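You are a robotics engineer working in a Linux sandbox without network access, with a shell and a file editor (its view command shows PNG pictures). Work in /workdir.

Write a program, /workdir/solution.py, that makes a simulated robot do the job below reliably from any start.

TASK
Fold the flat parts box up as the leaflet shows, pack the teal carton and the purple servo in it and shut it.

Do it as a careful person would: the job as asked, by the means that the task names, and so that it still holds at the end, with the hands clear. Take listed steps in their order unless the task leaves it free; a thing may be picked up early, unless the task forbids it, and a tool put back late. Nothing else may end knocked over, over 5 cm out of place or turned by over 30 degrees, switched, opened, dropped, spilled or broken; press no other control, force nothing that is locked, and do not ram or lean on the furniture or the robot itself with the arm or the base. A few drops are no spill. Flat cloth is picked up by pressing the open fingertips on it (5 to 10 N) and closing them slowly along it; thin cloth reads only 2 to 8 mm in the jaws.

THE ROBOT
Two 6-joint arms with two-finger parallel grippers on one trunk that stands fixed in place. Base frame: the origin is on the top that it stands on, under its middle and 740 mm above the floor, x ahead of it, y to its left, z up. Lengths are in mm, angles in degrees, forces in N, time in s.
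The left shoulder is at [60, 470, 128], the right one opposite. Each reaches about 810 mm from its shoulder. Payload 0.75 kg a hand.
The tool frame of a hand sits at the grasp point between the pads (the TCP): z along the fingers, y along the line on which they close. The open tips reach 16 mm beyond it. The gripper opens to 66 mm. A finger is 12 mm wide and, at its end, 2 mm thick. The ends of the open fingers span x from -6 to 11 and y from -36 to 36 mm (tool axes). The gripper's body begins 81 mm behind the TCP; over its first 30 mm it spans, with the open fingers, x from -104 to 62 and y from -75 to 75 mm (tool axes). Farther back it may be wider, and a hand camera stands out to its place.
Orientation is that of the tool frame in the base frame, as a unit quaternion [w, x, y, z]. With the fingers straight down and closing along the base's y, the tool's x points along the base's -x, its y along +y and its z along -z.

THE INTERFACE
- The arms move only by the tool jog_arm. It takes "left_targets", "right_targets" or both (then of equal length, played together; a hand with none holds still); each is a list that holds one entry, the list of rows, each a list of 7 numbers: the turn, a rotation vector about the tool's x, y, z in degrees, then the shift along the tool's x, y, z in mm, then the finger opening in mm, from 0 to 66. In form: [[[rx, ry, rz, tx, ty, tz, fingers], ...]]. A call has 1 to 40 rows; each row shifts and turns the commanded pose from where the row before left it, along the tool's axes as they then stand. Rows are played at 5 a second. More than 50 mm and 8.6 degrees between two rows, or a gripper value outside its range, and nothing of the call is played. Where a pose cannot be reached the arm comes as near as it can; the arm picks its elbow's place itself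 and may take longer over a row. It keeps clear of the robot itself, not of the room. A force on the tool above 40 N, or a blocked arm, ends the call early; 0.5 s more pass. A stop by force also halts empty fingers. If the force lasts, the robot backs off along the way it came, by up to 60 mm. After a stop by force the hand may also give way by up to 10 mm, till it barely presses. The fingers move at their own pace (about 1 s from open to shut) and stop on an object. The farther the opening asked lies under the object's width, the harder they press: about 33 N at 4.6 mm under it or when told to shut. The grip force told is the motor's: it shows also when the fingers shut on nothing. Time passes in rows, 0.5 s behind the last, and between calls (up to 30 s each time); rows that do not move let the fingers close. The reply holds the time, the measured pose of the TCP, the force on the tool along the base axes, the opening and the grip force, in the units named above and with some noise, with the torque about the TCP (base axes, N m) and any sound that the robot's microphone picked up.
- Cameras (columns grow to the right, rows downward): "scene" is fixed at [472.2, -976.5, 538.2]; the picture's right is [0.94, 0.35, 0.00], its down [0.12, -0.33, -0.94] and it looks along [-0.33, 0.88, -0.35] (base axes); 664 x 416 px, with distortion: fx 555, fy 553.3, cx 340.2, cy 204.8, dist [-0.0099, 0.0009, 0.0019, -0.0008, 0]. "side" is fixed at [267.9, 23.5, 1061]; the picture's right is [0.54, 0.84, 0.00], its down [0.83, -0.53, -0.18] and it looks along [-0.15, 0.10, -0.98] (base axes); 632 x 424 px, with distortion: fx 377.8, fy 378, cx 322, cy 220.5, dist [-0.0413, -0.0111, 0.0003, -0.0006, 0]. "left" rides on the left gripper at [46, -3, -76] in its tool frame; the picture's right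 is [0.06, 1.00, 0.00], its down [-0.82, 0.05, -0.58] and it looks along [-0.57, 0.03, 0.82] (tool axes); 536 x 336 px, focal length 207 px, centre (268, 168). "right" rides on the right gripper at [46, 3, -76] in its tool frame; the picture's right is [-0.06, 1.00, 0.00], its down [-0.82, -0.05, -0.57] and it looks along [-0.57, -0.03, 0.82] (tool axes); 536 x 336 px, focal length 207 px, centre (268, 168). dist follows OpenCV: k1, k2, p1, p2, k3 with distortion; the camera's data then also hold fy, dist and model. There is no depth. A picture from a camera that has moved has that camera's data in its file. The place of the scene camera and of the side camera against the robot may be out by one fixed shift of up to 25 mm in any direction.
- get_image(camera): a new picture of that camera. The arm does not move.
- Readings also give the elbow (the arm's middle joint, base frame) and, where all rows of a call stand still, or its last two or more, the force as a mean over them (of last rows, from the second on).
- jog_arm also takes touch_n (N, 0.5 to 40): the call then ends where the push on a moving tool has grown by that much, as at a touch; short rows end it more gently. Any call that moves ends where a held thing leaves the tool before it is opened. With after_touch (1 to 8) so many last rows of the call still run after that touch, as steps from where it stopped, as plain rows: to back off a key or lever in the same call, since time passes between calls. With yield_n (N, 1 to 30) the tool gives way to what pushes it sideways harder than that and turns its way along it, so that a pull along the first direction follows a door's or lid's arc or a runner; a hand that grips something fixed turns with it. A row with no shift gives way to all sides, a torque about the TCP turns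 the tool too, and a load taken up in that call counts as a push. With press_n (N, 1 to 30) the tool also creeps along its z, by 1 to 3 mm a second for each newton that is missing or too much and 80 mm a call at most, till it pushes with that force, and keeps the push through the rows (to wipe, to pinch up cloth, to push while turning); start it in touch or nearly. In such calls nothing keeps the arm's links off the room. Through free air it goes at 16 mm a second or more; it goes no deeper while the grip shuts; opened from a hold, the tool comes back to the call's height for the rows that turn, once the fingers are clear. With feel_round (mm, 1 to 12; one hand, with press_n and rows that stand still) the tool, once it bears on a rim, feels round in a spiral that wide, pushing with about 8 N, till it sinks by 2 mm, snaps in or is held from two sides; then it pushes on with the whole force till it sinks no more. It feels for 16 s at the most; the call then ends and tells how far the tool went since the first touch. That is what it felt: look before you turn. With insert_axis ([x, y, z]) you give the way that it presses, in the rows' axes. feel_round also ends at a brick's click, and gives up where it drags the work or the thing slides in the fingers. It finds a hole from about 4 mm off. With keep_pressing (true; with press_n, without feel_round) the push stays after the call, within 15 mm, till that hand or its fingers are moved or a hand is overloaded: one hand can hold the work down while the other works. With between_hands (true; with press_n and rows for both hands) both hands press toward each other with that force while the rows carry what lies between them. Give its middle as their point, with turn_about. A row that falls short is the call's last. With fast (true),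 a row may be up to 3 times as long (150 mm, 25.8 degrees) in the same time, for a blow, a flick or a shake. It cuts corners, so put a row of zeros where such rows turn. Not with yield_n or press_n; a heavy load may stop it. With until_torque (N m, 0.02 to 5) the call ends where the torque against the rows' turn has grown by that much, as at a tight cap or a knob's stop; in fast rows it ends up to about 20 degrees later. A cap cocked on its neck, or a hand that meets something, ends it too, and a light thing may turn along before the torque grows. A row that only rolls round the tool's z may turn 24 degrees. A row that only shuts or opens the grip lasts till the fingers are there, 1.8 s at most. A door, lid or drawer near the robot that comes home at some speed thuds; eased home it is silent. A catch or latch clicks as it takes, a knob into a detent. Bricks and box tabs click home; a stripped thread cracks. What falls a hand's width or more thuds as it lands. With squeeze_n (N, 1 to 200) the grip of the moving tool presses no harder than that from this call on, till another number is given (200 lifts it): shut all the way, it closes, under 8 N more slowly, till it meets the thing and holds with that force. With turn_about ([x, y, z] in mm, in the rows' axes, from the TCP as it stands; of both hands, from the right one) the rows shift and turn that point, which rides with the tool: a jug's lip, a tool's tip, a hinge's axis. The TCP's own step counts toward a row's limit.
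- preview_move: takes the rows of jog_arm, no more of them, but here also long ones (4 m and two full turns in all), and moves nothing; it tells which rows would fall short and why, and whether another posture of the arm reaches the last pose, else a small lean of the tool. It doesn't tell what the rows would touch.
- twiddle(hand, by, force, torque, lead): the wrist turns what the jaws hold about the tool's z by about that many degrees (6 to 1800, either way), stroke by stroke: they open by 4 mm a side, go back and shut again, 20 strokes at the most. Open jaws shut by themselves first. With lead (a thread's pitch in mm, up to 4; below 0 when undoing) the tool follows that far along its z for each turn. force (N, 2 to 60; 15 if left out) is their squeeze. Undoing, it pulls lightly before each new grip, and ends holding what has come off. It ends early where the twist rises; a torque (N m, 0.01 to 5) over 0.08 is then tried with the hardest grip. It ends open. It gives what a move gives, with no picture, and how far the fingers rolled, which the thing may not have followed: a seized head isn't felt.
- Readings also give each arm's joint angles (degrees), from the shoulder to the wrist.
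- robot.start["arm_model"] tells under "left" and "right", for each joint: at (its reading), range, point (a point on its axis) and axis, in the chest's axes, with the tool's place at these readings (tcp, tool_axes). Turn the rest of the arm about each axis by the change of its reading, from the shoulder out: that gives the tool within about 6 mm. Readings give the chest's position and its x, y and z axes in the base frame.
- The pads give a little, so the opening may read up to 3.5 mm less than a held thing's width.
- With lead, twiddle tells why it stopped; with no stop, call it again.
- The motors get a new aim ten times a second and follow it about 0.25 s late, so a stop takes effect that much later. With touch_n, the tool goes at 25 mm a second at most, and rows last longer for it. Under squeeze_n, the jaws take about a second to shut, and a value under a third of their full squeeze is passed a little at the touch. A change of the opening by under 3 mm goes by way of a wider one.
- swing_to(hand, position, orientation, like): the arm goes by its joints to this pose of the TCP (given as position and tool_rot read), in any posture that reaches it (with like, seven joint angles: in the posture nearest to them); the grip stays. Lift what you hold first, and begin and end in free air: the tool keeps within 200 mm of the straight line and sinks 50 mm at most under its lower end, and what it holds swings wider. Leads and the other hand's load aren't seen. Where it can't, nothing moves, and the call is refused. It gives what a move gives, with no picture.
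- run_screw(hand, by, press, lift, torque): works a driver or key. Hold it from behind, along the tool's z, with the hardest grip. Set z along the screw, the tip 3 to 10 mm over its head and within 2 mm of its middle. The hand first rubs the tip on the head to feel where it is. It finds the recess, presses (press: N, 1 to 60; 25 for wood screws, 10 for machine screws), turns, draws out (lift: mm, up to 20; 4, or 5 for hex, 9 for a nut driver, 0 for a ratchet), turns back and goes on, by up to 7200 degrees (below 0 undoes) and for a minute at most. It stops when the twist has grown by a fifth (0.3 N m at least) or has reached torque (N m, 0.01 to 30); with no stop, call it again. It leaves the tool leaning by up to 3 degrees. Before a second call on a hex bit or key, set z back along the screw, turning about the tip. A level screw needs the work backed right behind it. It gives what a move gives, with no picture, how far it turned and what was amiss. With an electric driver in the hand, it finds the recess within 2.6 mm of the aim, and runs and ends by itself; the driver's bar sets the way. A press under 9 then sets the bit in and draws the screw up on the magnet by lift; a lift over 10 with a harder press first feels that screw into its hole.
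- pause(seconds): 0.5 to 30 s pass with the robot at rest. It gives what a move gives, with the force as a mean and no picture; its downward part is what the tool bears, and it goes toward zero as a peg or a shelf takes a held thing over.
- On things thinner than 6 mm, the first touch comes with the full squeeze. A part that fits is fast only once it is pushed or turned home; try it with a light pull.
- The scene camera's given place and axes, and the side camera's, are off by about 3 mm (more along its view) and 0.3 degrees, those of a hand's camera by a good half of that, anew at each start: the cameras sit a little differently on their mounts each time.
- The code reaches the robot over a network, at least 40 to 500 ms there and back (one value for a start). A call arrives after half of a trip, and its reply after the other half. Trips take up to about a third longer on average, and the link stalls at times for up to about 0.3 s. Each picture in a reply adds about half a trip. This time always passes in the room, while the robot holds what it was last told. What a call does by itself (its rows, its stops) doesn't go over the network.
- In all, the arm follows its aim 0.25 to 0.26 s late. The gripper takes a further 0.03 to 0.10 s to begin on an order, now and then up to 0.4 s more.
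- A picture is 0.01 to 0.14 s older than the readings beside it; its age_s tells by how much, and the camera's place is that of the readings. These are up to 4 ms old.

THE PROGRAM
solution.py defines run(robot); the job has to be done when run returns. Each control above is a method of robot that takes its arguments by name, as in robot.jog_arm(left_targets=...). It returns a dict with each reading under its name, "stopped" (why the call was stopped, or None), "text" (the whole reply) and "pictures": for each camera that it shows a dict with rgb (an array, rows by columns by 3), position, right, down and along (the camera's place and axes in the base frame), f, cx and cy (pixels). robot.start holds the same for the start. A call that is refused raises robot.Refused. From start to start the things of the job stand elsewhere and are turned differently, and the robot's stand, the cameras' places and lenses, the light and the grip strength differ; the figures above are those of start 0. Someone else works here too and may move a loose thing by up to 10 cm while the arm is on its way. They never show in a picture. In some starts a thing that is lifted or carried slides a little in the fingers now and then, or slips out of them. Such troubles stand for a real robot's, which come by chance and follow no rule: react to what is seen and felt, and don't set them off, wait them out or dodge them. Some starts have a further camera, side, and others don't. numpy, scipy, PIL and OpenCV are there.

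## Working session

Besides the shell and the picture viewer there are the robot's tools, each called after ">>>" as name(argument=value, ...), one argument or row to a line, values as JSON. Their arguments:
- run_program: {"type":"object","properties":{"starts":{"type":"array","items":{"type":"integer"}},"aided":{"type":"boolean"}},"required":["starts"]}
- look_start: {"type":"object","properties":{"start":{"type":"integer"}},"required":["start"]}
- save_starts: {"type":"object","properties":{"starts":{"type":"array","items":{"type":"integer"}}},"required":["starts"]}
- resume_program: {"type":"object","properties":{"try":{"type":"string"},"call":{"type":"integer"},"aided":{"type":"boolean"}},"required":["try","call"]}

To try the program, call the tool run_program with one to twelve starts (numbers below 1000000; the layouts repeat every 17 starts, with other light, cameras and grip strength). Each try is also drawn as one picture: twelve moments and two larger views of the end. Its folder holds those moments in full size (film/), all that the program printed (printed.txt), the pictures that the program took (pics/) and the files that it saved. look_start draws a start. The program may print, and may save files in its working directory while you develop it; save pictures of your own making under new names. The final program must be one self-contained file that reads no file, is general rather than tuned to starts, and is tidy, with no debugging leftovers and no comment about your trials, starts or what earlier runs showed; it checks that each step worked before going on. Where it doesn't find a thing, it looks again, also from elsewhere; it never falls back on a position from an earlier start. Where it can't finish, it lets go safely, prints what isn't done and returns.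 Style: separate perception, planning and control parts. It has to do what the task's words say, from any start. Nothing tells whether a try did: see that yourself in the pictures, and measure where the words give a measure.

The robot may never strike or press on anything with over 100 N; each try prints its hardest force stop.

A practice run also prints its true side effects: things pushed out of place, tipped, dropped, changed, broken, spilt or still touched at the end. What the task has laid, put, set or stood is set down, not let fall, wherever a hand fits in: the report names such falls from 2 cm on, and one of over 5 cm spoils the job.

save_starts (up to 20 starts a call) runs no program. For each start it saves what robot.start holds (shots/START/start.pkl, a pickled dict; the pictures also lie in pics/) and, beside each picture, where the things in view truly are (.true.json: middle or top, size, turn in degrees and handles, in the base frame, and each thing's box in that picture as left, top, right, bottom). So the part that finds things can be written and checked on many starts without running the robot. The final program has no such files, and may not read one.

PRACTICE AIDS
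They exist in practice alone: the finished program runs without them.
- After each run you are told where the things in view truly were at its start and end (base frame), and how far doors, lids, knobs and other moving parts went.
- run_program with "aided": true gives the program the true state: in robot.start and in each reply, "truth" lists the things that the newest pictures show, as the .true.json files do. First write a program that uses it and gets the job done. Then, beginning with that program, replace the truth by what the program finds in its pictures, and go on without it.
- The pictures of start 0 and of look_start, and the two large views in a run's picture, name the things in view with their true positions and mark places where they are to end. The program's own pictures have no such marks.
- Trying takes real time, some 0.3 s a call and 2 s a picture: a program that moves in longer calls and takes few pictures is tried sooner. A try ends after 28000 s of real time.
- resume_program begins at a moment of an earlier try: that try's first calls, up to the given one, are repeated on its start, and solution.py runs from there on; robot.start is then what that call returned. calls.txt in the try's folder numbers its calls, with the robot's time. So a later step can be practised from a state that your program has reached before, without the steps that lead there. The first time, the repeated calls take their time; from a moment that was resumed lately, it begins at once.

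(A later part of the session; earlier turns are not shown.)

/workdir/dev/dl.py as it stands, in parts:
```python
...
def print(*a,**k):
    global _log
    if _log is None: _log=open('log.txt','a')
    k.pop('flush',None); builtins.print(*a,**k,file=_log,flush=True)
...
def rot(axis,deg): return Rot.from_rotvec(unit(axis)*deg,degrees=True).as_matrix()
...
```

```bash
cd /workdir; ls shots/12 shots/12/pics; cat shots/12/pics/*side*.true.json | head -150; cat tmp/rect.py
```

```text
shots/12:
pics
start.pkl

shots/12/pics:
000_left.json
000_left.png
000_left.true.json
000_right.json
000_right.png
000_right.true.json
000_scene.json
000_scene.png
000_scene.true.json
000_side.json
000_side.png
000_side.true.json
{"time_s": 0.0, "things": [{"name": "flat parts box", "centre": [150.0, -128.0, 2.0], "size": [183.0, 163.0, 3.0], "yaw": 172.0, "tilt": 0, "foot_top_z": [0.0, 3.0], "box": [304, 157, 377, 231]}, {"name": "teal carton", "centre": [18.0, 239.0, 8.0], "size": [82.0, 52.0, 16.0], "yaw": 15.0, "tilt": 0, "foot_top_z": [0.0, 16.0], "box": [242, 281, 276, 314]}, {"name": "flat parts box inside", "top": [150.0, -130.0, 3.0], "size": [156.0, 126.0], "yaw": 172.0}, {"name": "purple servo", "centre": [119.0, 213.0, 10.0], "size": [54.0, 43.0, 20.0], "yaw": -28.0, "tilt": 0, "foot_top_z": [0.0, 20.0], "box": [241, 254, 258, 273]}, {"name": "red t-shirt", "centre": [337.0, 247.0, 40.0], "corners": [[224.0, 276.0, 7.0], [378.0, 161.0, 66.0], [430.0, 209.0, 50.0], [328.0, 370.0, 7.0]], "top_z": 109.0, "box": [165, 170, 228, 245]}, {"name": "flat parts box left side", "centre": [270.0, -146.0, 2.0], "moves": "turns", "axis": [-0.15, -0.99, 0.0], "pivot": [241.0, -142.0, 2.0], "now": 0.0, "shut_open": [90.0, 0.0], "box": [297, 142, 350, 177]}, {"name": "box leaflet", "centre": [475.0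, -232.0, 133.0], "size": [420.0, 193.0, 265.0], "yaw": -89.0, "tilt": 0, "foot_top_z": [0.0, 265.0], "box": [225, -11, 378, 153]}, {"name": "flat parts box left front ear", "centre": [285.0, -40.0, 2.0], "handles": [[277.0, -16.0, 2.0]], "moves": "turns", "axis": [0.99, -0.15, 0.0], "pivot": [282.0, -69.0, 2.0], "now": -0.0, "shut_open": [90.0, 0.0], "box": [281, 162, 304, 185]}, {"name": "white basket", "centre": [325.0, 265.0, 30.0], "size": [290.0, 220.0, 60.0], "yaw": -90.0, "tilt": 0, "foot_top_z": [0.0, 60.0], "box": [148, 161, 256, 268]}, {"name": "flat parts box left back ear", "centre": [254.0, -253.0, 2.0], "handles": [[239.0, -273.0, 2.0]], "moves": "turns", "axis": [-0.99, 0.15, 0.0], "pivot": [259.0, -224.0, 2.0], "now": 0.0, "shut_open": [90.0, 0.0], "box": [342, 137, 366, 156]}, {"name": "flat parts box front wall", "centre": [167.0, -19.0, 2.0], "moves": "turns", "axis": [0.99, -0.15, 0.0], "pivot": [162.0, -48.0, 2.0], "now": -0.0, "shut_open": [90.0, 0.0], "box": [285, 178, 328, 239]}, {"name": "flat parts box wall top", "centre": [171.0, 13.0, 2.0], "moves": "turns", "axis": [0.99, -0.15, 0.0], "pivot": [171.0, 10.0, 2.0], "now": -0.0, "shut_open": [90.0, 0.0], "box": [284, 187, 310, 239]}, {"name": "flat parts box inner wall", "centre": [176.0, 45.0, 2.0], "handles": [[179.0, 65.0, 2.0]], "moves": "turns", "axis": [0.99, -0.15, 0.0], "pivot": [172.0, 16.0, 2.0], "now": -0.0, "shut_open": [90.0, 0.0], "box": [268, 187, 308, 246]}, {"name": "flat parts box back wall", "centre": [134.0, -238.0, 2.0], "moves": "turns", "axis": [-0.99, 0.15, 0.0], "pivot": [138.0, -209.0, 2.0], "now": -0.0, "shut_open": [90.0, 0.0], "box": [351, 150, 394, 209]}, {"name": "flat parts box left lid wing", "centre": [226.0, -362.0, 2.0], "handles": [[244.0, -379.0, 2.0]], "moves":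 "turns", "axis": [-0.15, -0.99, 0.0], "pivot": [205.0, -355.0, 2.0], "now": 0.0, "shut_open": [90.0, 0.0], "box": [369, 123, 408, 150]}, {"name": "flat parts box right side", "centre": [31.0, -111.0, 2.0], "moves": "turns", "axis": [0.15, 0.99, 0.0], "pivot": [60.0, -115.0, 2.0], "now": -0.0, "shut_open": [90.0, 0.0], "box": [329, 209, 385, 243]}]}import sys,pickle,glob,cv2,json; sys.path.insert(0,'dev')
import numpy as np
from dl import rot
def proj(c,P):
    d=P-c['position']; x=d@c['right']; y=d@c['down']; z=np.maximum(d@c['along'],1e-3); x=x/z; y=y/z
    if 'dist' in c:
        k1,k2,p1,p2,k3=c['dist']; r=x*x+y*y; f=1+k1*r+k2*r*r+k3*r**3
        x,y=x*f+2*p1*x*y+p2*(r+2*x*x),y*f+p1*(r+2*y*y)+2*p2*x*y
    return np.stack([c['f']*x+c['cx'],c.get('fy',c['f'])*y+c['cy']],-1)
def rect(c,ctr,yaw,s=2.8):
    Y,X=np.meshgrid(np.arange(-230,370,1/s),np.arange(-170,170,1/s))
    P=np.stack([X,Y,0*X+3],-1)@rot([0,0,1],yaw).T+[ctr[0],ctr[1],0]
    uv=proj(c,P).astype(np.float32)-.5
    im=cv2.remap(c['rgb'][...,::-1],uv[...,0],uv[...,1],cv2.INTER_CUBIC)
    return im
def grid(im,s=2.8):
    im=im.copy()
    for y in(-204,-146.6,-140,-81.5,81.5,139.5,292.3,341): 
        for x in(-150,-91.5,0,91.5,150): cv2.drawMarker(im,(int((y+230)*s),int((x+170)*s)),(255,0,0),cv2.MARKER_CROSS,9)
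    return im
s=pickle.load(open('shots/4/start.pkl','rb'))
a=grid(rect(s['pictures']['side'],(182,-202),-175.9))
m=pickle.load(open('runs/003_start4/shot001_right.pkl','rb'))
b=grid(rect(m['pic'],(182,-202),-175.9))
o=np.vstack([a,b]); o=np.clip((o.astype(float)-[110,150,180])*2.2+140,0,255).astype(np.uint8)
cv2.imwrite('tmp/a.png',o)
```

View /workdir/start0/pics/000_scene.png

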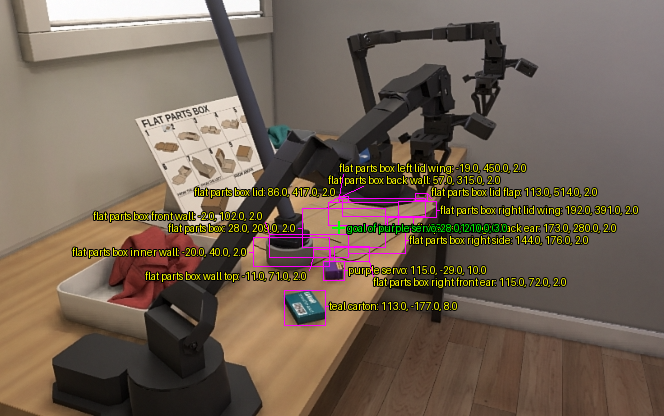

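```bash
cd /workdir; python3 -c "
import cv2,numpy as np
a=[cv2.resize(cv2.imread(f'shots/12/pics/000_{c}.png'),(900,590),interpolation=cv2.INTER_CUBIC) for c in('scene','side','left','right')]
cv2.imwrite('tmp/m.png',np.vstack([np.hstack(a[:2]),np.hstack(a[2:])]))"; cat runs/006_start12/log.txt; cat runs/006_start12/calls.txt | head -50
```

```text
[3.7|3]  left p[159.8 -63.1  92.8] dp[ 1.3  4.7 -1.6] dr[ 0.7 -0.4  0.2] F[-3.  12.2  0.1] g0.0/24.9 q[ 77  27  81   9  53 -25]  
[3.7|3]  right p[ 313.  -169.2   80. ] dp[0.9 1.8 5.2] dr[ 0.4 -0.6 -0.1] F[0.4 1.1 3.8] g0.2/24.2 q[ 43  18  96  13  76 -43]  
[5.1|4]  left p[161.7 -68.2  23.9] dp[ 3.2 -0.4  4.5] dr[ 0.2 -0.7  0.2] F[ 0.6 -1.8  5.1] g0.0/24.7 q[ 77  33  85  10  43 -28]  
[5.1|4]  right p[ 313.5 -168.5   30.8] dp[1.4 2.5 6. ] dr[ 0.6 -0.4 -0.2] F[0.5 0.5 3.9] g0.2/25.1 q[ 43  23 100  14  68 -45]  
[7.9|9] press left p[162.5 -72.8  21.9] dp[ 4.  -5.   2.5] dr[-1.3 -0.9  0.3] F[ 0.7  0.2 17.8] g0.0/25.0 q[ 77  33  85  11  40 -28]  
[9.7|11] table right p[ 313.8 -168.4   16.6] dp[ 1.7  2.6 16.8] dr[ 0.6 -0.4 -0.5] F[5.7 5.3 2.3] g0.2/24.7 q[ 43  24 100  14  66 -46] in row 5 (right hand): F changed by as much as was asked; the  
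   PIC 1  ([151.0, -133.0, 2.0], 172.0, 0) {}
z 1.7536925790721547
[12.7|16] in right p[ 301.5 -176.    16.7] dp[11.2 -8.1  0.1] dr[-0.5 -0.4 -0.8] F[14.1  6.   0.4] g0.2/25.2 q[ 44  22 103  14  65 -44]  
[12.7|16]  left p[161.3 -73.5  21.9] dp[-1.2 -0.7  0. ] dr[-0.2 -0.1 -0.1] F[-0.1  4.4 15.5] g0.0/24.8 q[ 77  33  85  11  40 -28]  
   PIC 2  ([148.0, -134.0, 2.0], 170.0, 0) {}
[14.7|21] up6 right p[ 299.4 -177.8   17.9] dp[ 13.1 -10.4  -4.7] dr[-0.8 -0.2 -1. ] F[13.7  4.7 -5. ] g0.2/24.6 q[ 44  22 104  14  66 -44]  
[14.7|21]  left p[160.9 -74.2  22. ] dp[-1.6 -1.4  0.1] dr[-0.3 -0.  -0.2] F[-1.1  3.7 16.6] g0.0/25.0 q[ 77  33  85  11  40 -28]  
   PIC 3  ([147.0, -134.0, 2.0], 170.0, 0) {'left side': 1.4}
[16.7|25] up12 right p[ 282.  -168.5   23. ] dp[-0.3 -1.7 -5.6] dr[-0.7  0.4  0.6] F[ 7.1  7.9 -5.3] g0.2/24.6 q[ 47  21 104  14  66 -43]  
[16.7|25]  left p[160.4 -74.5  22. ] dp[-2.1 -1.7  0.1] dr[-0.4 -0.1 -0.2] F[-1.6  5.2 16.4] g0.0/24.8 q[ 77  33  85  11  40 -28]  
   PIC 4  ([146.0, -134.0, 2.0], 169.0, 0) {'left side': 1.1}
[18.8|28] up18 right p[ 278.5 -168.4   29.4] dp[ 0.1 -2.2 -5.2] dr[-0.7  0.5  0.5] F[ 7.7  8.  -6.3] g0.2/24.7 q[ 47  20 104  14  67 -42]  
[18.8|28]  left p[160.4 -74.5  22. ] dp[-2.1 -1.7  0.1] dr[-0.4 -0.1 -0.2] F[-0.9  4.4 17.4] g0.0/24.4 q[ 77  33  85  11  40 -28]  
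   PIC 5  ([146.0, -135.0, 2.0], 169.0, 0) {'left side': 1.1}
[21.0|32] up26 right p[ 273.4 -167.6   37.1] dp[ 1.  -2.2 -5.5] dr[-0.7  0.4  0.5] F[ 8.   7.8 -4.8] g0.2/24.8 q[ 48  19 105  14  68 -42]  
[21.0|32]  left p[160.4 -74.6  22. ] dp[-2.1 -1.8  0.1] dr[-0.4 -0.1 -0.2] F[-2.   4.3 16.5] g0.0/25.1 q[ 77  33  85  11  40 -28]  
   PIC 6  ([146.0, -135.0, 2.0], 169.0, 0) {'left side': 1.1}
[23.8|37] up36 right p[ 262.8 -166.1   47.8] dp[ 0.3 -2.1 -4.8] dr[-0.6  0.3  0.5] F[ 6.7  7.9 -4.9] g0.2/24.6 q[ 49  17 106  15  69 -40]  
[23.8|37]  left p[160.4 -74.6  22. ] dp[-2.1 -1.8  0.1] dr[-0.4 -0.1 -0.2] F[-1.8  5.  15.9] g0.0/24.6 q[ 77  33  85  11  40 -28]  
   PIC 7  ([146.0, -135.0, 2.0], 169.0, 0) {'left side': 1.1}
[26.6|42] up44 right p[ 252.  -164.9   55.9] dp[ 1.3 -2.6 -4.7] dr[-0.8  0.3  0.5] F[ 7.4  8.3 -4.1] g0.2/24.2 q[ 50  15 106  15  69 -39]  
[26.6|42]  left p[160.5 -74.7  22. ] dp[-2.  -1.9  0.1] dr[-0.4 -0.1 -0.2] F[-1.2  4.9 17.3] g0.0/24.8 q[ 77  33  85  11  40 -28]  
   PIC 8  ([146.0, -135.0, 2.0], 169.0, 0) {'left side': 1.1}
[29.2|46] up48 right p[ 239.7 -163.6   60.6] dp[ 0.9 -2.9 -4. ] dr[-0.8  0.3  0.5] F[ 7.4  8.5 -3.9] g0.2/24.6 q[ 52  13 108  15  69 -37]  
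[29.2|46]  left p[160.5 -74.7  22. ] dp[-2.  -1.9  0.1] dr[-0.4 -0.1 -0.2] F[-0.9  3.8 17. ] g0.0/24.5 q[ 77  33  85  11  40 -28]  
   PIC 9  ([146.0, -135.0, 2.0], 169.0, 0) {'left side': 1.1}
   PIC 11  ([146.0, -135.0, 2.0], 169.0, 0) {'left side': 1.1}
[32.1|53] away right p[ 316.6 -174.1   96.1] dp[-3.4 -2.   1.3] dr[-0.2  0.2  0.3] F[-8.2 -6.8 -1.4] g0.2/24.4 q[ 43  18  94  13  80 -43]  
   PIC 13  ([146.0, -135.0, 2.0], 169.0, 0) {'left side': 1.1}
   PIC 14  ([146.0, -135.0, 2.0], 169.0, 0) {'left side': 1.1}
1 3.7 s jog_arm
2 5.1 s jog_arm
3 7.9 s jog_arm
4 9.7 s jog_arm
5 10.0 s get_image
6 12.7 s jog_arm
7 13.0 s get_image
8 14.7 s jog_arm
9 15.0 s get_image
10 16.7 s jog_arm
11 17.0 s get_image
12 18.8 s jog_arm
13 19.0 s get_image
14 21.0 s jog_arm
15 21.3 s get_image
16 23.8 s jog_arm
17 24.1 s get_image
18 26.6 s jog_arm
19 26.9 s get_image
20 29.2 s jog_arm
21 29.5 s get_image
22 29.9 s get_image
23 30.4 s get_image
24 32.1 s jog_arm
25 32.4 s get_image
26 32.8 s get_image
27 38.7 s pause
28 39.0 s get_image
```

View /workdir/tmp/m.png

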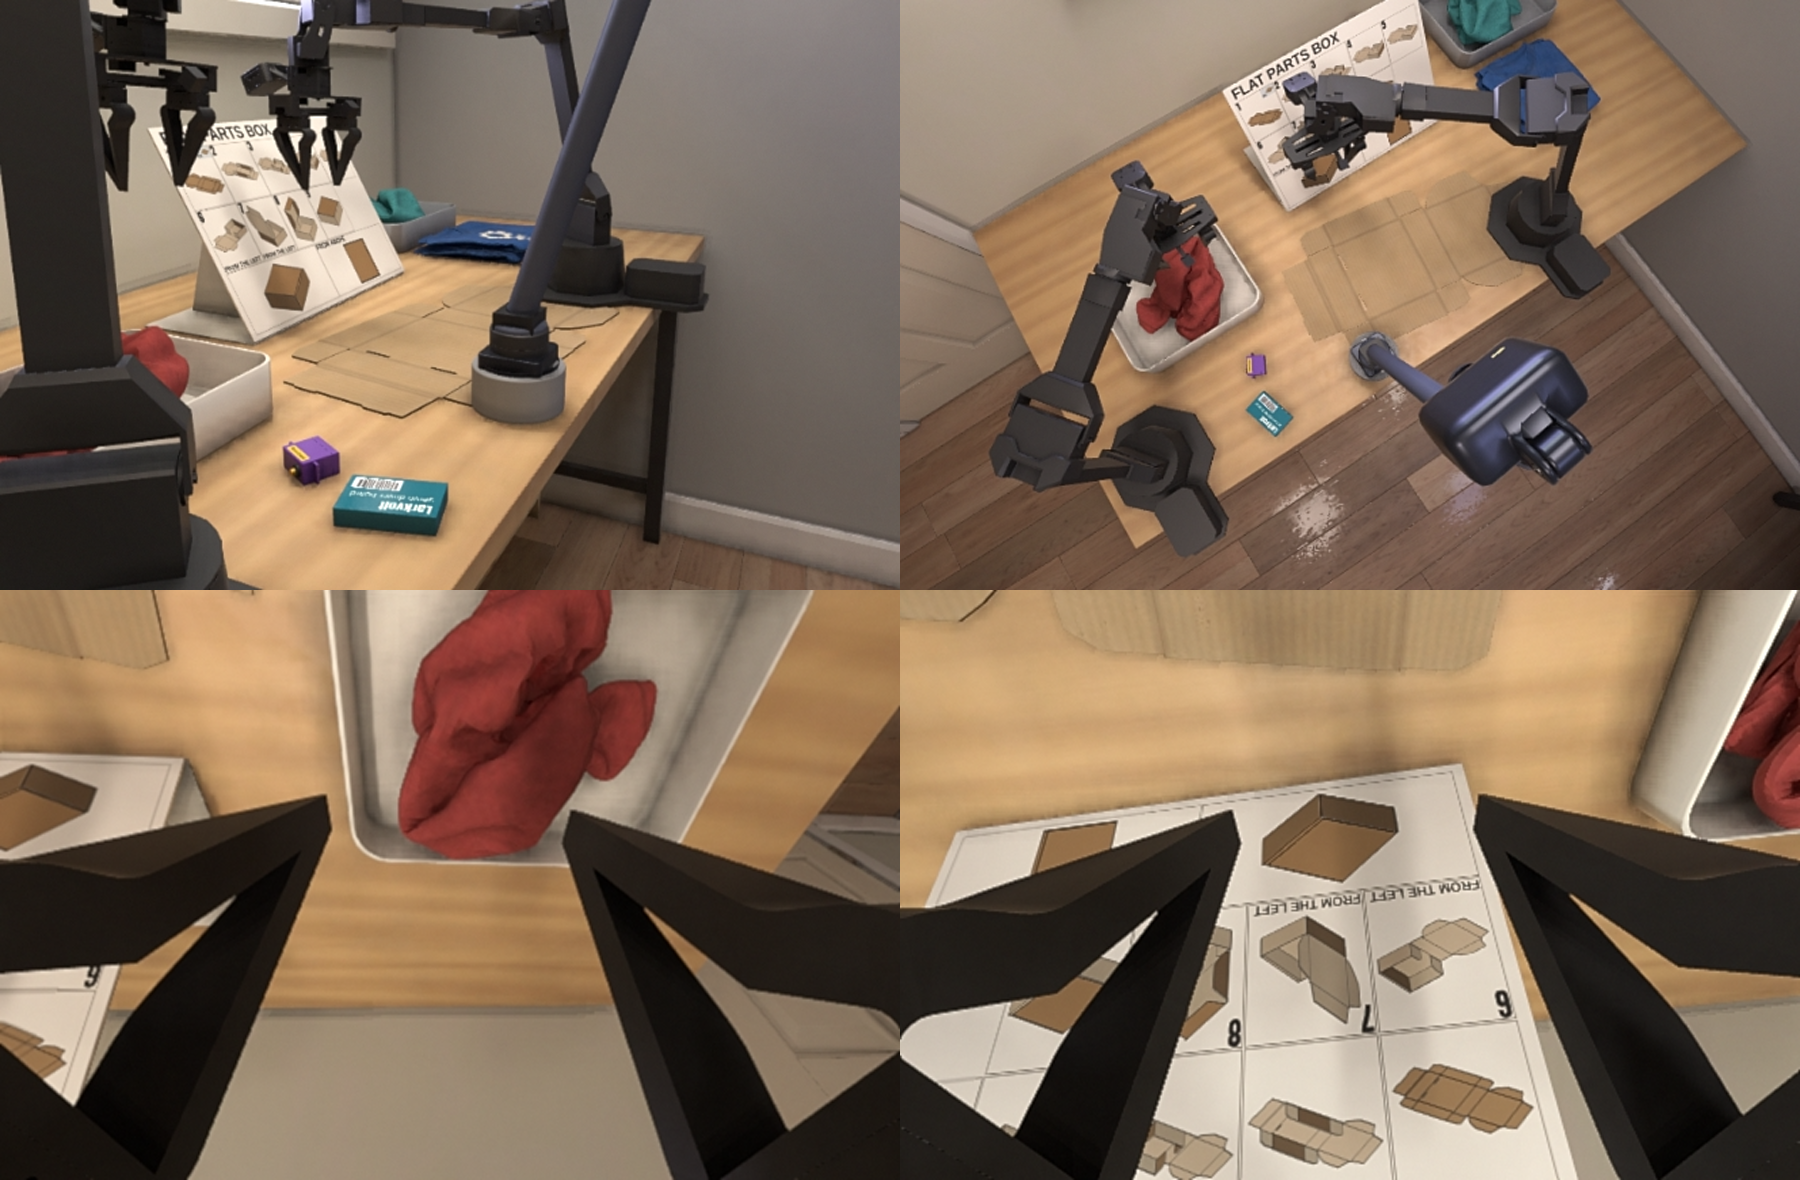

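```bash
cd /workdir; for r in 007 008 009; do echo == $r; cut -c1-200 runs/${r}_start12/log.txt; done; ls tmp; ls runs/002_start4/pics runs/003_start4/pics | head -60
```

```text
== 007
   PIC 1  ([146.0, -135.0, 2.0], 169.0, 0) {'left side': 1.1}
[40.1|4]  right p[ 289.5 -150.9   42.6] dp[2.5 1.3 2.3] dr[-0.3 -0.7  0.2] F[1.3 0.3 3.8] g66.2/0.1 q[ 42  27  94  24  79 -46]  
[41.7|7] table right p[ 289.5 -150.8   32.8] dp[ 2.5  1.4 17.5] dr[-0.2 -0.4 -0.4] F[3.4 4.5 0.8] g65.4/0.1 q[ 42  28  95  25  78 -46] in row 4 (right hand): F changed by as much as was asked; the  
   PIC 2  ([146.0, -135.0, 2.0], 169.0, 0) {'left side': 1.1}
z 2.5304997223471872
[44.6|12] in right p[ 282.4 -153.7   33.2] dp[11.1 -4.5  1.4] dr[ 0.3 -0.3 -0.5] F[14.   7.2  3.3] g66.1/0.0 q[ 42  26  97  25  77 -46]  
   PIC 3  ([146.0, -135.0, 2.0], 169.0, 0) {'left side': 1.0}
[46.4|16] in right p[ 276.8 -153.9   32.9] dp[11.4 -5.9  1.1] dr[ 0.1 -0.2 -0.9] F[13.5  5.   2.6] g66.1/0.0 q[ 43  26  98  26  76 -46]  
   PIC 4  ([146.0, -135.0, 2.0], 169.0, 0) {'left side': 1.1}
[48.2|20] in right p[ 276.  -154.5   32.9] dp[16.5 -7.6  1.1] dr[ 0.4 -0.8 -1.1] F[16.9  6.9  1.6] g66.1/0.3 q[ 43  25  99  26  75 -46]  
   PIC 5  ([146.0, -135.0, 2.0], 169.0, 0) {'left side': 1.0}
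[50.2|25] up8 right p[ 272.7 -156.6   35.2] dp[ 17.1 -10.5  -5.6] dr[-0.4 -0.4 -1.7] F[14.8  5.3 -6.9] g66.1/0.4 q[ 43  25 100  26  76 -45]  
   PIC 6  ([143.0, -135.0, 2.0], 168.0, 0) {'left side': 3.5}
[52.2|33] up18 right p[ 269.8 -158.1   44.3] dp[ 19.1 -12.9  -6.5] dr[-0.7 -0.3 -2. ] F[15.9  4.1 -7.9] g66.1/0.1 q[ 43  23 100  25  77 -44]  
   PIC 7  ([141.0, -136.0, 2.0], 168.0, 0) {'left side': 12.4}
[54.4|37] up30 right p[ 264.  -157.1   57.5] dp[ 22.2 -13.7  -5.3] dr[-0.8 -0.7 -2.5] F[15.9  2.6 -5.2] g66.1/0.1 q[ 44  21 100  25  78 -42]  
   PIC 8  ([140.0, -136.0, 2.0], 167.0, 0) {'left side': 27.6}
   PIC 9  ([140.0, -136.0, 2.0], 167.0, 0) {'left side': 27.7}
[56.5|43] away right p[ 287.9 -155.2   64.4] dp[-2.  -2.4  1.6] dr[ 0.1  0.3 -0.1] F[-7.3 -6.6  0.2] g66.1/0.1 q[ 42  24  94  25  83 -45]  
   PIC 10  ([140.0, -136.0, 2.0], 167.0, 0) {'left side': 8.6}
   PIC 11  ([140.0, -136.0, 2.0], 167.0, 0) {'left side': 8.6}
== 008
   PIC 1  ([140.0, -136.0, 2.0], 167.0, 0) {'left side': 8.3}
[66.4|7] under right p[ 263.2 -190.1   32.9] dp[20.  -4.6  2.6] dr[ 0.9 -1.5 -1.4] F[15.4  3.2  7.7] g65.9/0.1 q[ 40  19 109  26  71 -48]  
   PIC 2  ([140.0, -136.0, 2.0], 167.0, 0) {'left side': 8.3}
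[70.0|14] to60 right p[ 236.5 -186.5   61.7] dp[11.  -5.1 -6.4] dr[-0.5 -0.7 -0.6] F[12.   4.7 -5.1] g65.9/0.1 q[ 44  14 110  26  75 -44]  
[70.0|14]  left p[155.5 -76.4  22. ] dp[-1.  -0.5  0.1] dr[-0.   0.1 -0.1] F[-1.7  2.3 15.8] g0.0/24.5 q[ 78  33  85  11  40 -28]  
   PIC 3  ([137.0, -136.0, 2.0], 166.0, 0) {'left side': 45.2}
[72.2|19] back right p[ 245.5 -187.    40.5] dp[ 1.2 -1.3  1.4] dr[-0.  -0.3  0.2] F[-1.  -1.7  3.9] g65.9/0.0 q[ 42  18 110  26  73 -47]  
   PIC 4  ([137.0, -136.0, 2.0], 166.0, 0) {'left side': 23.3}
[76.5|26] to90 right p[ 216.6 -181.7   69.2] dp[11.4 -5.  -4.6] dr[-0.6 -0.6 -0.7] F[13.   5.1 -0.6] g65.9/0.1 q[ 46  12 112  27  74 -42]  
[76.5|26]  left p[155.3 -76.6  22. ] dp[-1.2 -0.7  0.1] dr[-0.1  0.1 -0.1] F[-2.3  2.2 16.5] g0.0/25.3 q[ 78  33  85  11  40 -28]  
   PIC 5  ([137.0, -136.0, 2.0], 166.0, 0) {'left side': 70.6}
[78.7|31] back right p[ 233.8 -185.4   58.8] dp[-2.2 -1.6  0. ] dr[0.  0.1 0.3] F[-5.3 -5.3  1.1] g65.9/0.1 q[ 44  15 110  26  75 -45]  
   PIC 6  ([137.0, -136.0, 2.0], 166.0, 0) {'left side': 44.7}
[82.7|39] to110 right p[ 199.9 -176.4   68.5] dp[ 8.8 -2.9 -2.7] dr[-0.4 -0.5 -0.5] F[9.6 5.3 2. ] g65.9/0.0 q[ 49  11 114  28  73 -40]  
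[82.7|39]  left p[155.3 -76.7  22. ] dp[-1.2 -0.8  0.1] dr[-0.1  0.1 -0.1] F[-3.   2.  15.7] g0.0/24.6 q[ 78  33  85  11  40 -28]  
   PIC 7  ([137.0, -136.0, 2.0], 166.0, 0) {'left side': 97.3}
[84.9|43] back right p[ 223.8 -182.    67. ] dp[-1.7 -0.6 -1.1] dr[ 0.  -0.2  0.1] F[-6.2 -6.3 -0.2] g65.9/0.1 q[ 45  13 111  27  75 -44]  
   PIC 8  ([137.0, -136.0, 2.0], 166.0, 0) {'left side': 59.9}
[89.1|49] to130 right p[ 185.6 -172.7   61.9] dp[ 7.1 -2.1 -2. ] dr[-0.2 -0.4 -0.2] F[8.7 4.3 2.4] g65.9/0.0 q[ 51  10 116  29  71 -40]  
[89.1|49]  left p[155.3 -76.7  22. ] dp[-1.2 -0.8  0.1] dr[-0.1  0.1 -0.1] F[-2.1  2.7 16.2] g0.0/24.8 q[ 78  33  85  11  40 -28]  
   PIC 9  ([137.0, -136.0, 2.0], 166.0, 0) {'left side': 124.7}
[91.3|53] back right p[ 210.7 -178.7   71.9] dp[-1.6 -0.4 -1.2] dr[ 0.  -0.3  0.1] F[-5.5 -6.  -0.6] g65.9/0.0 q[ 47  11 112  27  75 -42]  
   PIC 10  ([137.0, -136.0, 2.0], 166.0, 0) {'left side': 80.7}
   PIC 12  ([137.0, -136.0, 2.0], 166.0, 0) {'left side': 79.3}
== 009
   PIC 1  ([137.0, -136.0, 2.0], 165.0, 0) {'left side': 79.2}
[114.3|3] free right p[ 253.4 -194.3   65.6] dp[-2.4 -0.6  0.3] dr[ 0.2 -0.  -0.1] F[-7.2 -4.8  0.8] g65.9/0.1 q[ 40  15 109  26  76 -45]  
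   PIC 2  ([137.0, -136.0, 2.0], 165.0, 0) {'left side': 64.2}
   PIC 3  ([137.0, -136.0, 2.0], 165.0, 0) {'left side': 64.2}
[129.3|22] to130 right p[ 181.5 -175.1   61.1] dp[ 7.2 -3.2 -2.8] dr[-0.6 -0.1 -0.4] F[9.5 4.4 0. ] g65.9/0.0 q[ 51  10 118  30  70 -38]  
   PIC 4  ([137.0, -136.0, 2.0], 165.0, 0) {'left side': 130.5}
[140.5|34] waited right p[ 181.1 -175.2   61.2] dp[ 6.8 -3.3 -2.7] dr[-0.6 -0.3 -0.5] F[ 7.9  1.  -0.5] g65.9/0.0 q[ 51  10 118  30  70 -38]  
[142.7|38] back right p[ 243.9 -190.9   68.3] dp[-2.2  0.2  0. ] dr[ 0.1  0.1 -0.1] F[-6.9 -6.1 -0.3] g65.9/0.1 q[ 42  14 110  26  76 -44]  
   PIC 5  ([137.0, -136.0, 2.0], 165.0, 0) {'left side': 77.2}
[146.7|45] to150 right p[ 177.3 -174.1   56.7] dp[12.4 -4.7  3.9] dr[-0.5 -0.6 -1.6] F[ 6.5 -5.9 13. ] g65.9/0.1 q[ 51   9 119  30  68 -38]  
   PIC 6  ([137.0, -136.0, 2.0], 165.0, 0) {'left side': 140.5, 'left front ear': -11.4, 'left back ear': -11.4}
[149.8|50] back right p[ 243.4 -191.2   68.1] dp[-2.7 -0.1 -0.2] dr[0.1 0.1 0.1] F[-8.  -5.6 -1. ] g65.9/0.1 q[ 42  14 110  26  76 -44]  
   PIC 7  ([137.0, -136.0, 2.0], 165.0, 0) {'left side': 80.5, 'left back ear': -0.9, 'left front ear': -0.9}
[154.2|56] to170 right p[ 175.8 -172.1   55.2] dp[16.2 -4.2 16.1] dr[-0.2 -0.5 -3.5] F[-2.1 -1.6  3.2] g65.7/0.1 q[ 51   9 120  31  66 -37] in row 16 (right hand): F passed its limit at 42 N (the read
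   PIC 8  ([137.0, -136.0, 2.0], 165.0, 0) {'left side': 143.7, 'left front ear': -22.2, 'left back ear': -22.2}
[157.7|61] back right p[ 244.4 -190.7   67.7] dp[-1.7  0.4 -0.6] dr[ 0.2 -0.1  0.1] F[-6.7 -5.4  0. ] g66.1/0.0 q[ 42  14 110  26  76 -45]  
   PIC 9  ([134.0, -136.0, 2.0], 165.0, 0) {'left side': 83.1, 'left back ear': -8.4, 'left front ear': -8.4}
[162.1|67] to170 right p[ 171.2 -171.    51.7] dp[11.6 -3.1 12.6] dr[ 0.3 -0.6 -2.4] F[  2.8 -12.5  32.2] g64.4/0.1 q[ 52   9 120  32  65 -38]  
   PIC 10  ([133.0, -135.0, 2.0], 164.0, 0) {'left side': 151.0, 'left front ear': -40.7, 'left back ear': -40.6}
[173.3|79] waited right p[ 167.8 -169.2   46. ] dp[ 8.2 -1.3  6.9] dr[ 0.3 -0.4 -1.8] F[ 3.  -6.3 19.7] g65.1/0.1 q[ 53  10 120  32  65 -38]  
[176.1|83] back right p[ 244.  -191.1   68.5] dp[-2.1  0.   0.2] dr[ 0.2 -0.1  0.1] F[-5.7 -5.4  0.3] g65.8/0.1 q[ 42  14 110  26  76 -45]  
   PIC 11  ([131.0, -135.0, 2.0], 164.0, 0) {'left side': 95.7, 'left back ear': -43.0, 'left front ear': -43.0}
   PIC 12  ([131.0, -135.0, 2.0], 164.0, 0) {'left side': 95.7, 'left back ear': -43.0, 'left front ear': -43.0}
   PIC 14  ([131.0, -135.0, 2.0], 164.0, 0) {'left side': 95.6, 'left back ear': -42.9, 'left front ear': -42.9}
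a.png
b.png
c.png
m.png
rect.py
scene0.png
scene1.png
side0.png
side1.png
runs/002_start4/pics:
000_left.json
000_left.png
000_right.json
000_right.png
000_scene.json
000_scene.png
000_side.json
000_side.png
009_right.json
009_right.png
010_side.json
010_side.png

runs/003_start4/pics:
000_left.json
000_left.png
000_right.json
000_right.png
000_scene.json
000_scene.png
000_side.json
000_side.png
002_right.json
002_right.png
004_right.json
004_right.png
008_right.json
008_right.png
009_scene.json
009_scene.png
011_right.json
011_right.png
018_right.json
018_right.png
020_right.json
020_right.png
023_right.json
023_right.png
025_right.json
025_right.png
026_side.json
026_side.png
```

```bash
cd /workdir; cat > tmp/lay.py <<'E'
import json,glob,numpy as np,cv2,sys
sys.path.insert(0,'dev')
from dl import rot
ims=[]
for s in range(17):
    T={}
    for f in glob.glob(f'shots/{s}/pics/*.true.json'):
        for t in json.load(open(f))['things']: T[t['name']]=t
    im=np.full((420,300,3),255,np.uint8)
    b=T['flat parts box']; m=1 if b['centre'][1]<0 else -1
    uv=lambda P:(np.array([[(p[0]+350)/3,(560-m*p[1])/3] for p in P])).astype(np.int32)
    def rect(t,col):
        R=rot([0,0,1],t['yaw'])[:2,:2]; a,c=np.array(t['size'][:2])/2
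        cv2.polylines(im,[uv(np.array([[a,c],[-a,c],[-a,-c],[a,-c]])@R.T+t['centre'][:2])],True,col,1)
    for n,t in T.items():
        if 'size' in t and 'centre' in t: rect(t,(200,0,200) if 'servo' in n else (150,150,0) if 'carton' in n else (0,0,255) if 'leaflet' in n else (0,0,0))
    h=[(88,-204),(91,-137),(150,-137),(150,137),(91,137),(137,200),(137,266),(86,284),(71,341)]
    o=np.array(h+[(-x,y) for x,y in h[::-1]])@rot([0,0,1],b['yaw'])[:2,:2].T+b['centre'][:2]
    cv2.polylines(im,[uv(o)],True,(0,120,200),1)
    for c,r in(((0,0),42),((60,470),100),((60,-470),100)): cv2.circle(im,tuple(map(int,uv([c])[0])),r//3,(120,120,120),1)
    cv2.putText(im,str(s)+(' B' if m<0 else ''),(5,20),0,.7,(0,0,0),2); im[:,0]=0; im[0]=0
    ims.append(im)
    L=T['box leaflet']
    print(s,b['centre'][:2],b['yaw'],'leaf',L['centre'][:2],L['yaw'],[ (n[:6],t['centre'][:2]) for n,t in T.items() if n in('teal carton','purple servo','white basket')])
ims.append(ims[0]*0+255)
cv2.imwrite('tmp/a.png',np.vstack([np.hstack(ims[i:i+6]) for i in(0,6,12)]))
E
python3 tmp/lay.py
```

```text
Traceback (most recent call last):
  File "/workdir/tmp/lay.py", line 23, in <module>
    L=T['box leaflet']
      ~^^^^^^^^^^^^^^^
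KeyError: 'box leaflet'
```

View /workdir/tmp/a.png

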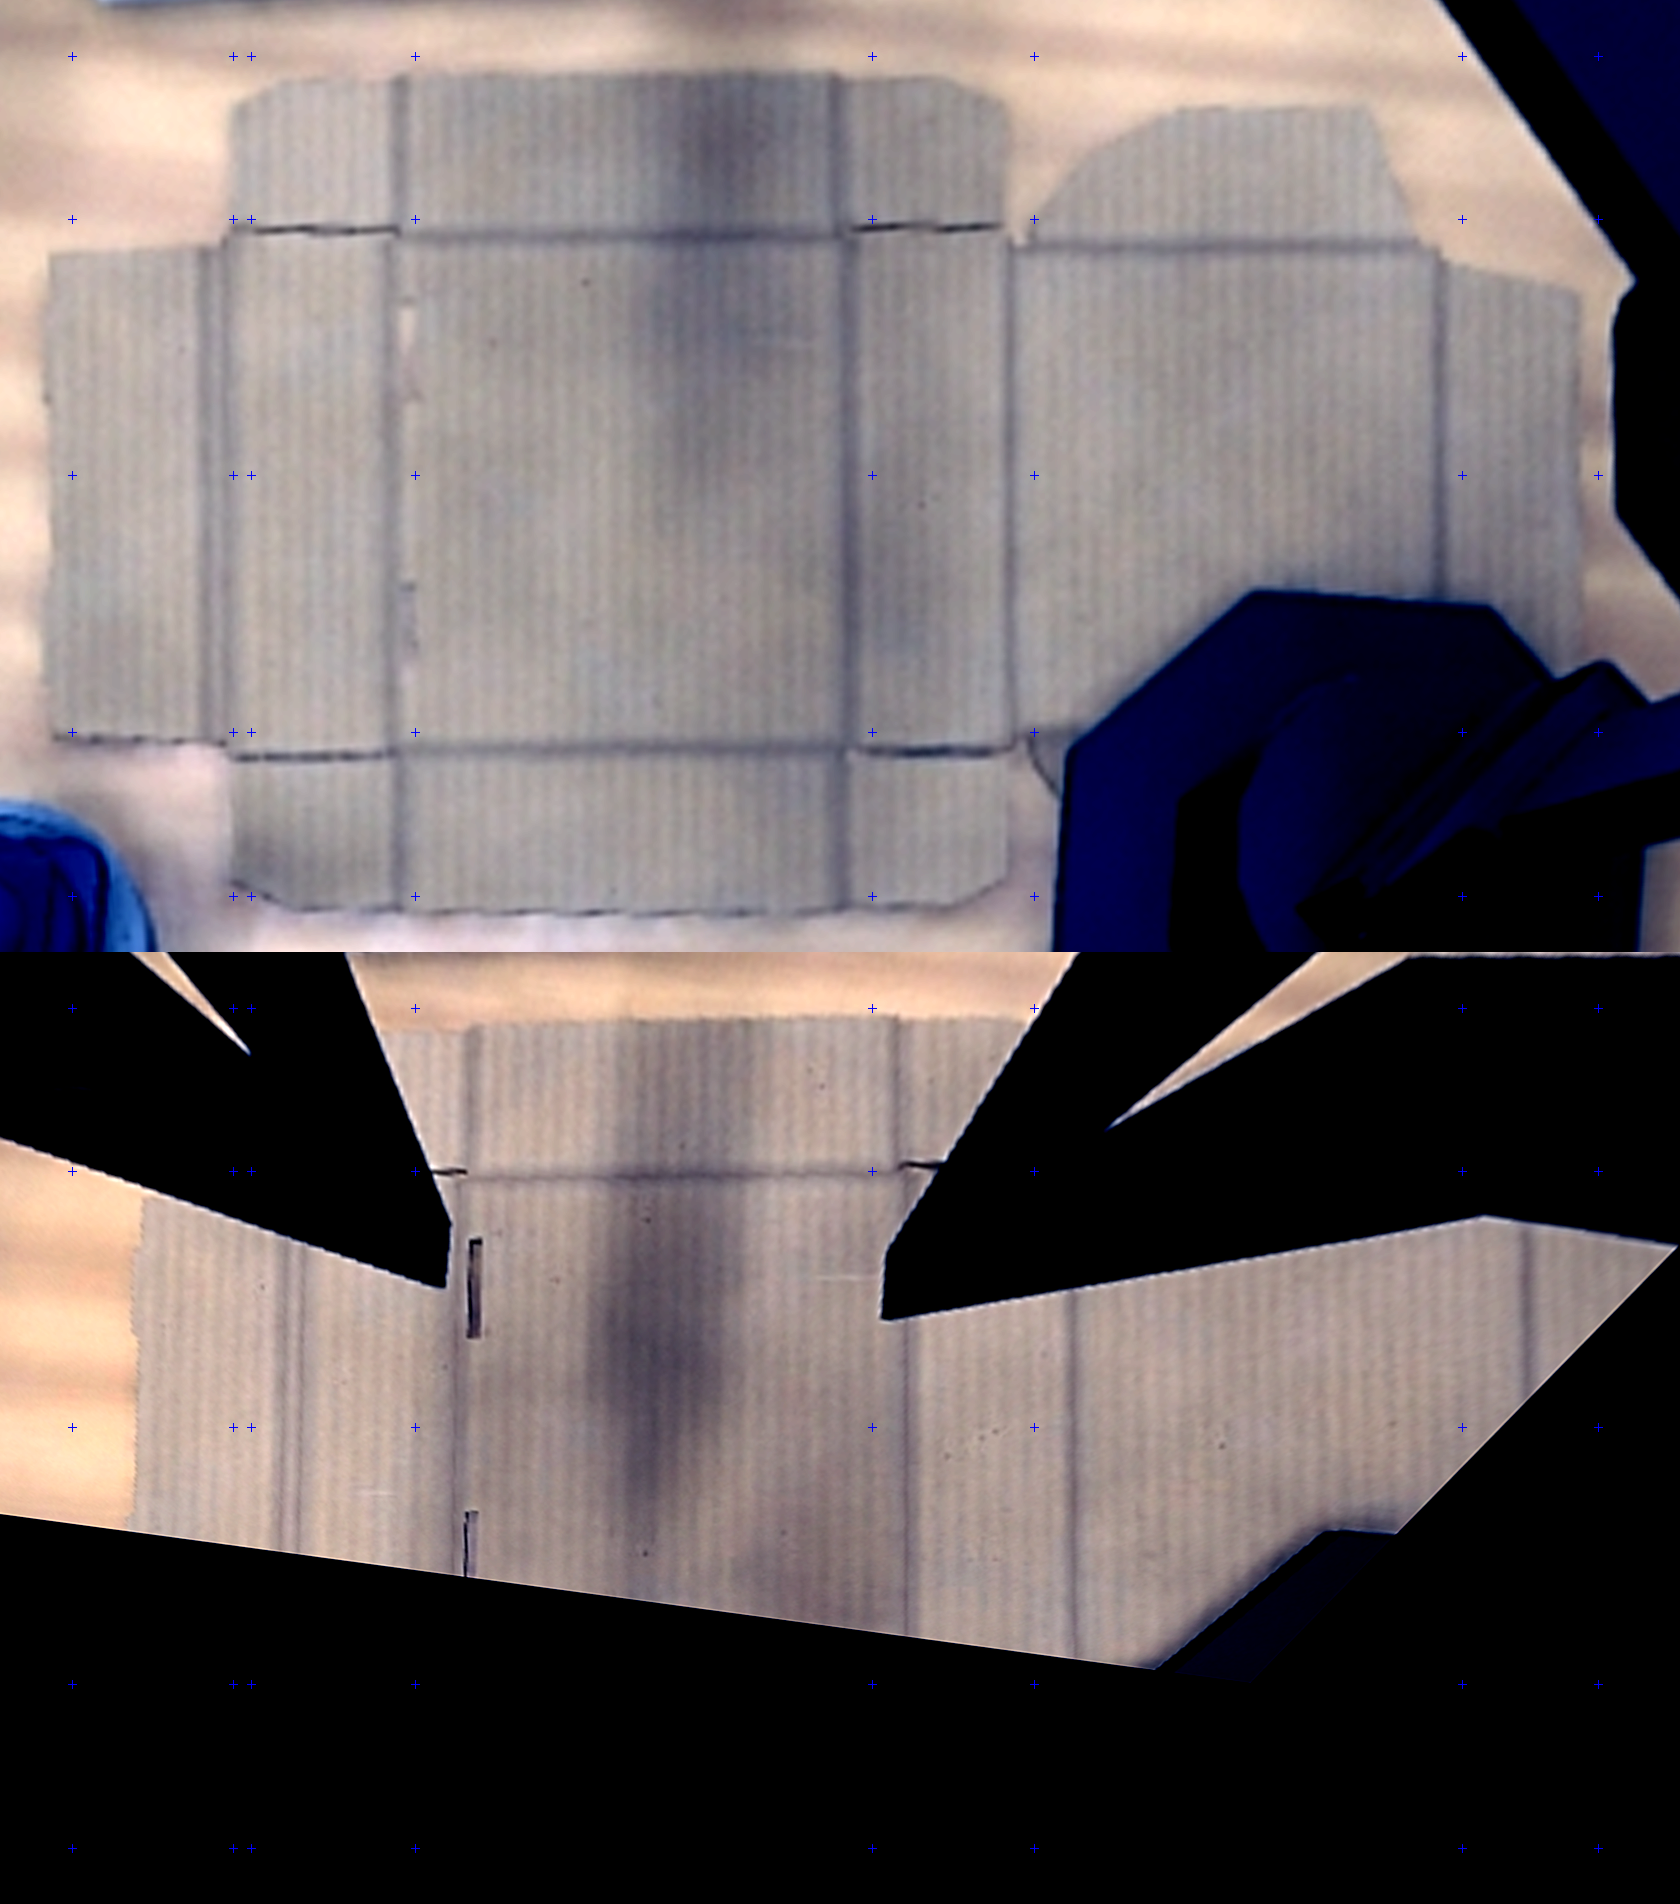

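```bash
cd /workdir; sed -i "s/L=T\['box leaflet'\]/L=T.get('box leaflet',dict(centre=[0,0],yaw=0))/" tmp/lay.py; python3 tmp/lay.py
```

```text
0 [28.0, 209.0] -16.0 leaf [0, 0] 0 [('teal c', [113.0, -177.0]), ('purple', [115.0, -29.0])]
1 [151.0, -194.0] 153.0 leaf [451.0, -183.0] -107.0 [('teal c', [103.0, 222.0]), ('purple', [8.0, 257.0]), ('white ', [325.0, 315.0])]
2 [117.0, -204.0] 173.0 leaf [462.0, -192.0] -83.0 [('teal c', [10.0, 172.0]), ('purple', [141.0, 80.0]), ('white ', [325.0, 265.0])]
3 [133.0, -195.0] 160.0 leaf [416.0, -168.0] -95.0 [('teal c', [143.0, 92.0]), ('purple', [19.0, 197.0]), ('white ', [325.0, 215.0])]
4 [182.0, -202.0] -176.0 leaf [470.0, -198.0] -81.0 [('teal c', [59.0, 181.0]), ('purple', [138.0, 244.0]), ('white ', [325.0, 265.0])]
5 [15.0, 208.0] 12.0 leaf [0, 0] 0 [('teal c', [134.0, -162.0]), ('purple', [20.0, -163.0])]
6 [23.0, 208.0] -26.0 leaf [0, 0] 0 [('teal c', [152.0, -66.0]), ('purple', [41.0, -166.0])]
7 [85.0, -233.0] 165.0 leaf [411.0, -149.0] -88.0 [('teal c', [14.0, 109.0]), ('purple', [157.0, 244.0]), ('white ', [325.0, 265.0])]
8 [158.0, -139.0] 165.0 leaf [460.0, -190.0] -84.0 [('teal c', [0.0, 168.0]), ('purple', [161.0, 150.0]), ('white ', [325.0, 265.0])]
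9 [96.0, -182.0] 155.0 leaf [445.0, -191.0] -86.0 [('teal c', [53.0, 169.0]), ('purple', [104.0, 89.0]), ('white ', [325.0, 215.0])]
10 [100.0, -156.0] -177.0 leaf [481.0, -187.0] -102.0 [('teal c', [80.0, 209.0]), ('purple', [123.0, 84.0]), ('white ', [325.0, 265.0])]
11 [43.0, -183.0] 154.0 leaf [411.0, -232.0] -102.0 [('teal c', [48.0, 259.0]), ('purple', [77.0, 79.0]), ('white ', [275.0, 215.0])]
12 [150.0, -128.0] 172.0 leaf [475.0, -232.0] -89.0 [('teal c', [18.0, 239.0]), ('purple', [119.0, 213.0]), ('white ', [325.0, 265.0])]
13 [115.0, -226.0] 172.0 leaf [423.0, -190.0] -92.0 [('teal c', [33.0, 198.0]), ('purple', [134.0, 230.0]), ('white ', [325.0, 265.0])]
14 [39.0, 161.0] -5.0 leaf [0, 0] 0 [('teal c', [147.0, -150.0]), ('purple', [22.0, -170.0])]
15 [136.0, -226.0] 178.0 leaf [421.0, -307.0] -88.0 [('teal c', [132.0, 76.0]), ('purple', [107.0, 202.0]), ('white ', [325.0, 265.0])]
16 [117.0, -163.0] -179.0 leaf [458.0, -215.0] -110.0 [('teal c', [145.0, 144.0]), ('purple', [2.0, 213.0]), ('white ', [325.0, 265.0])]
```

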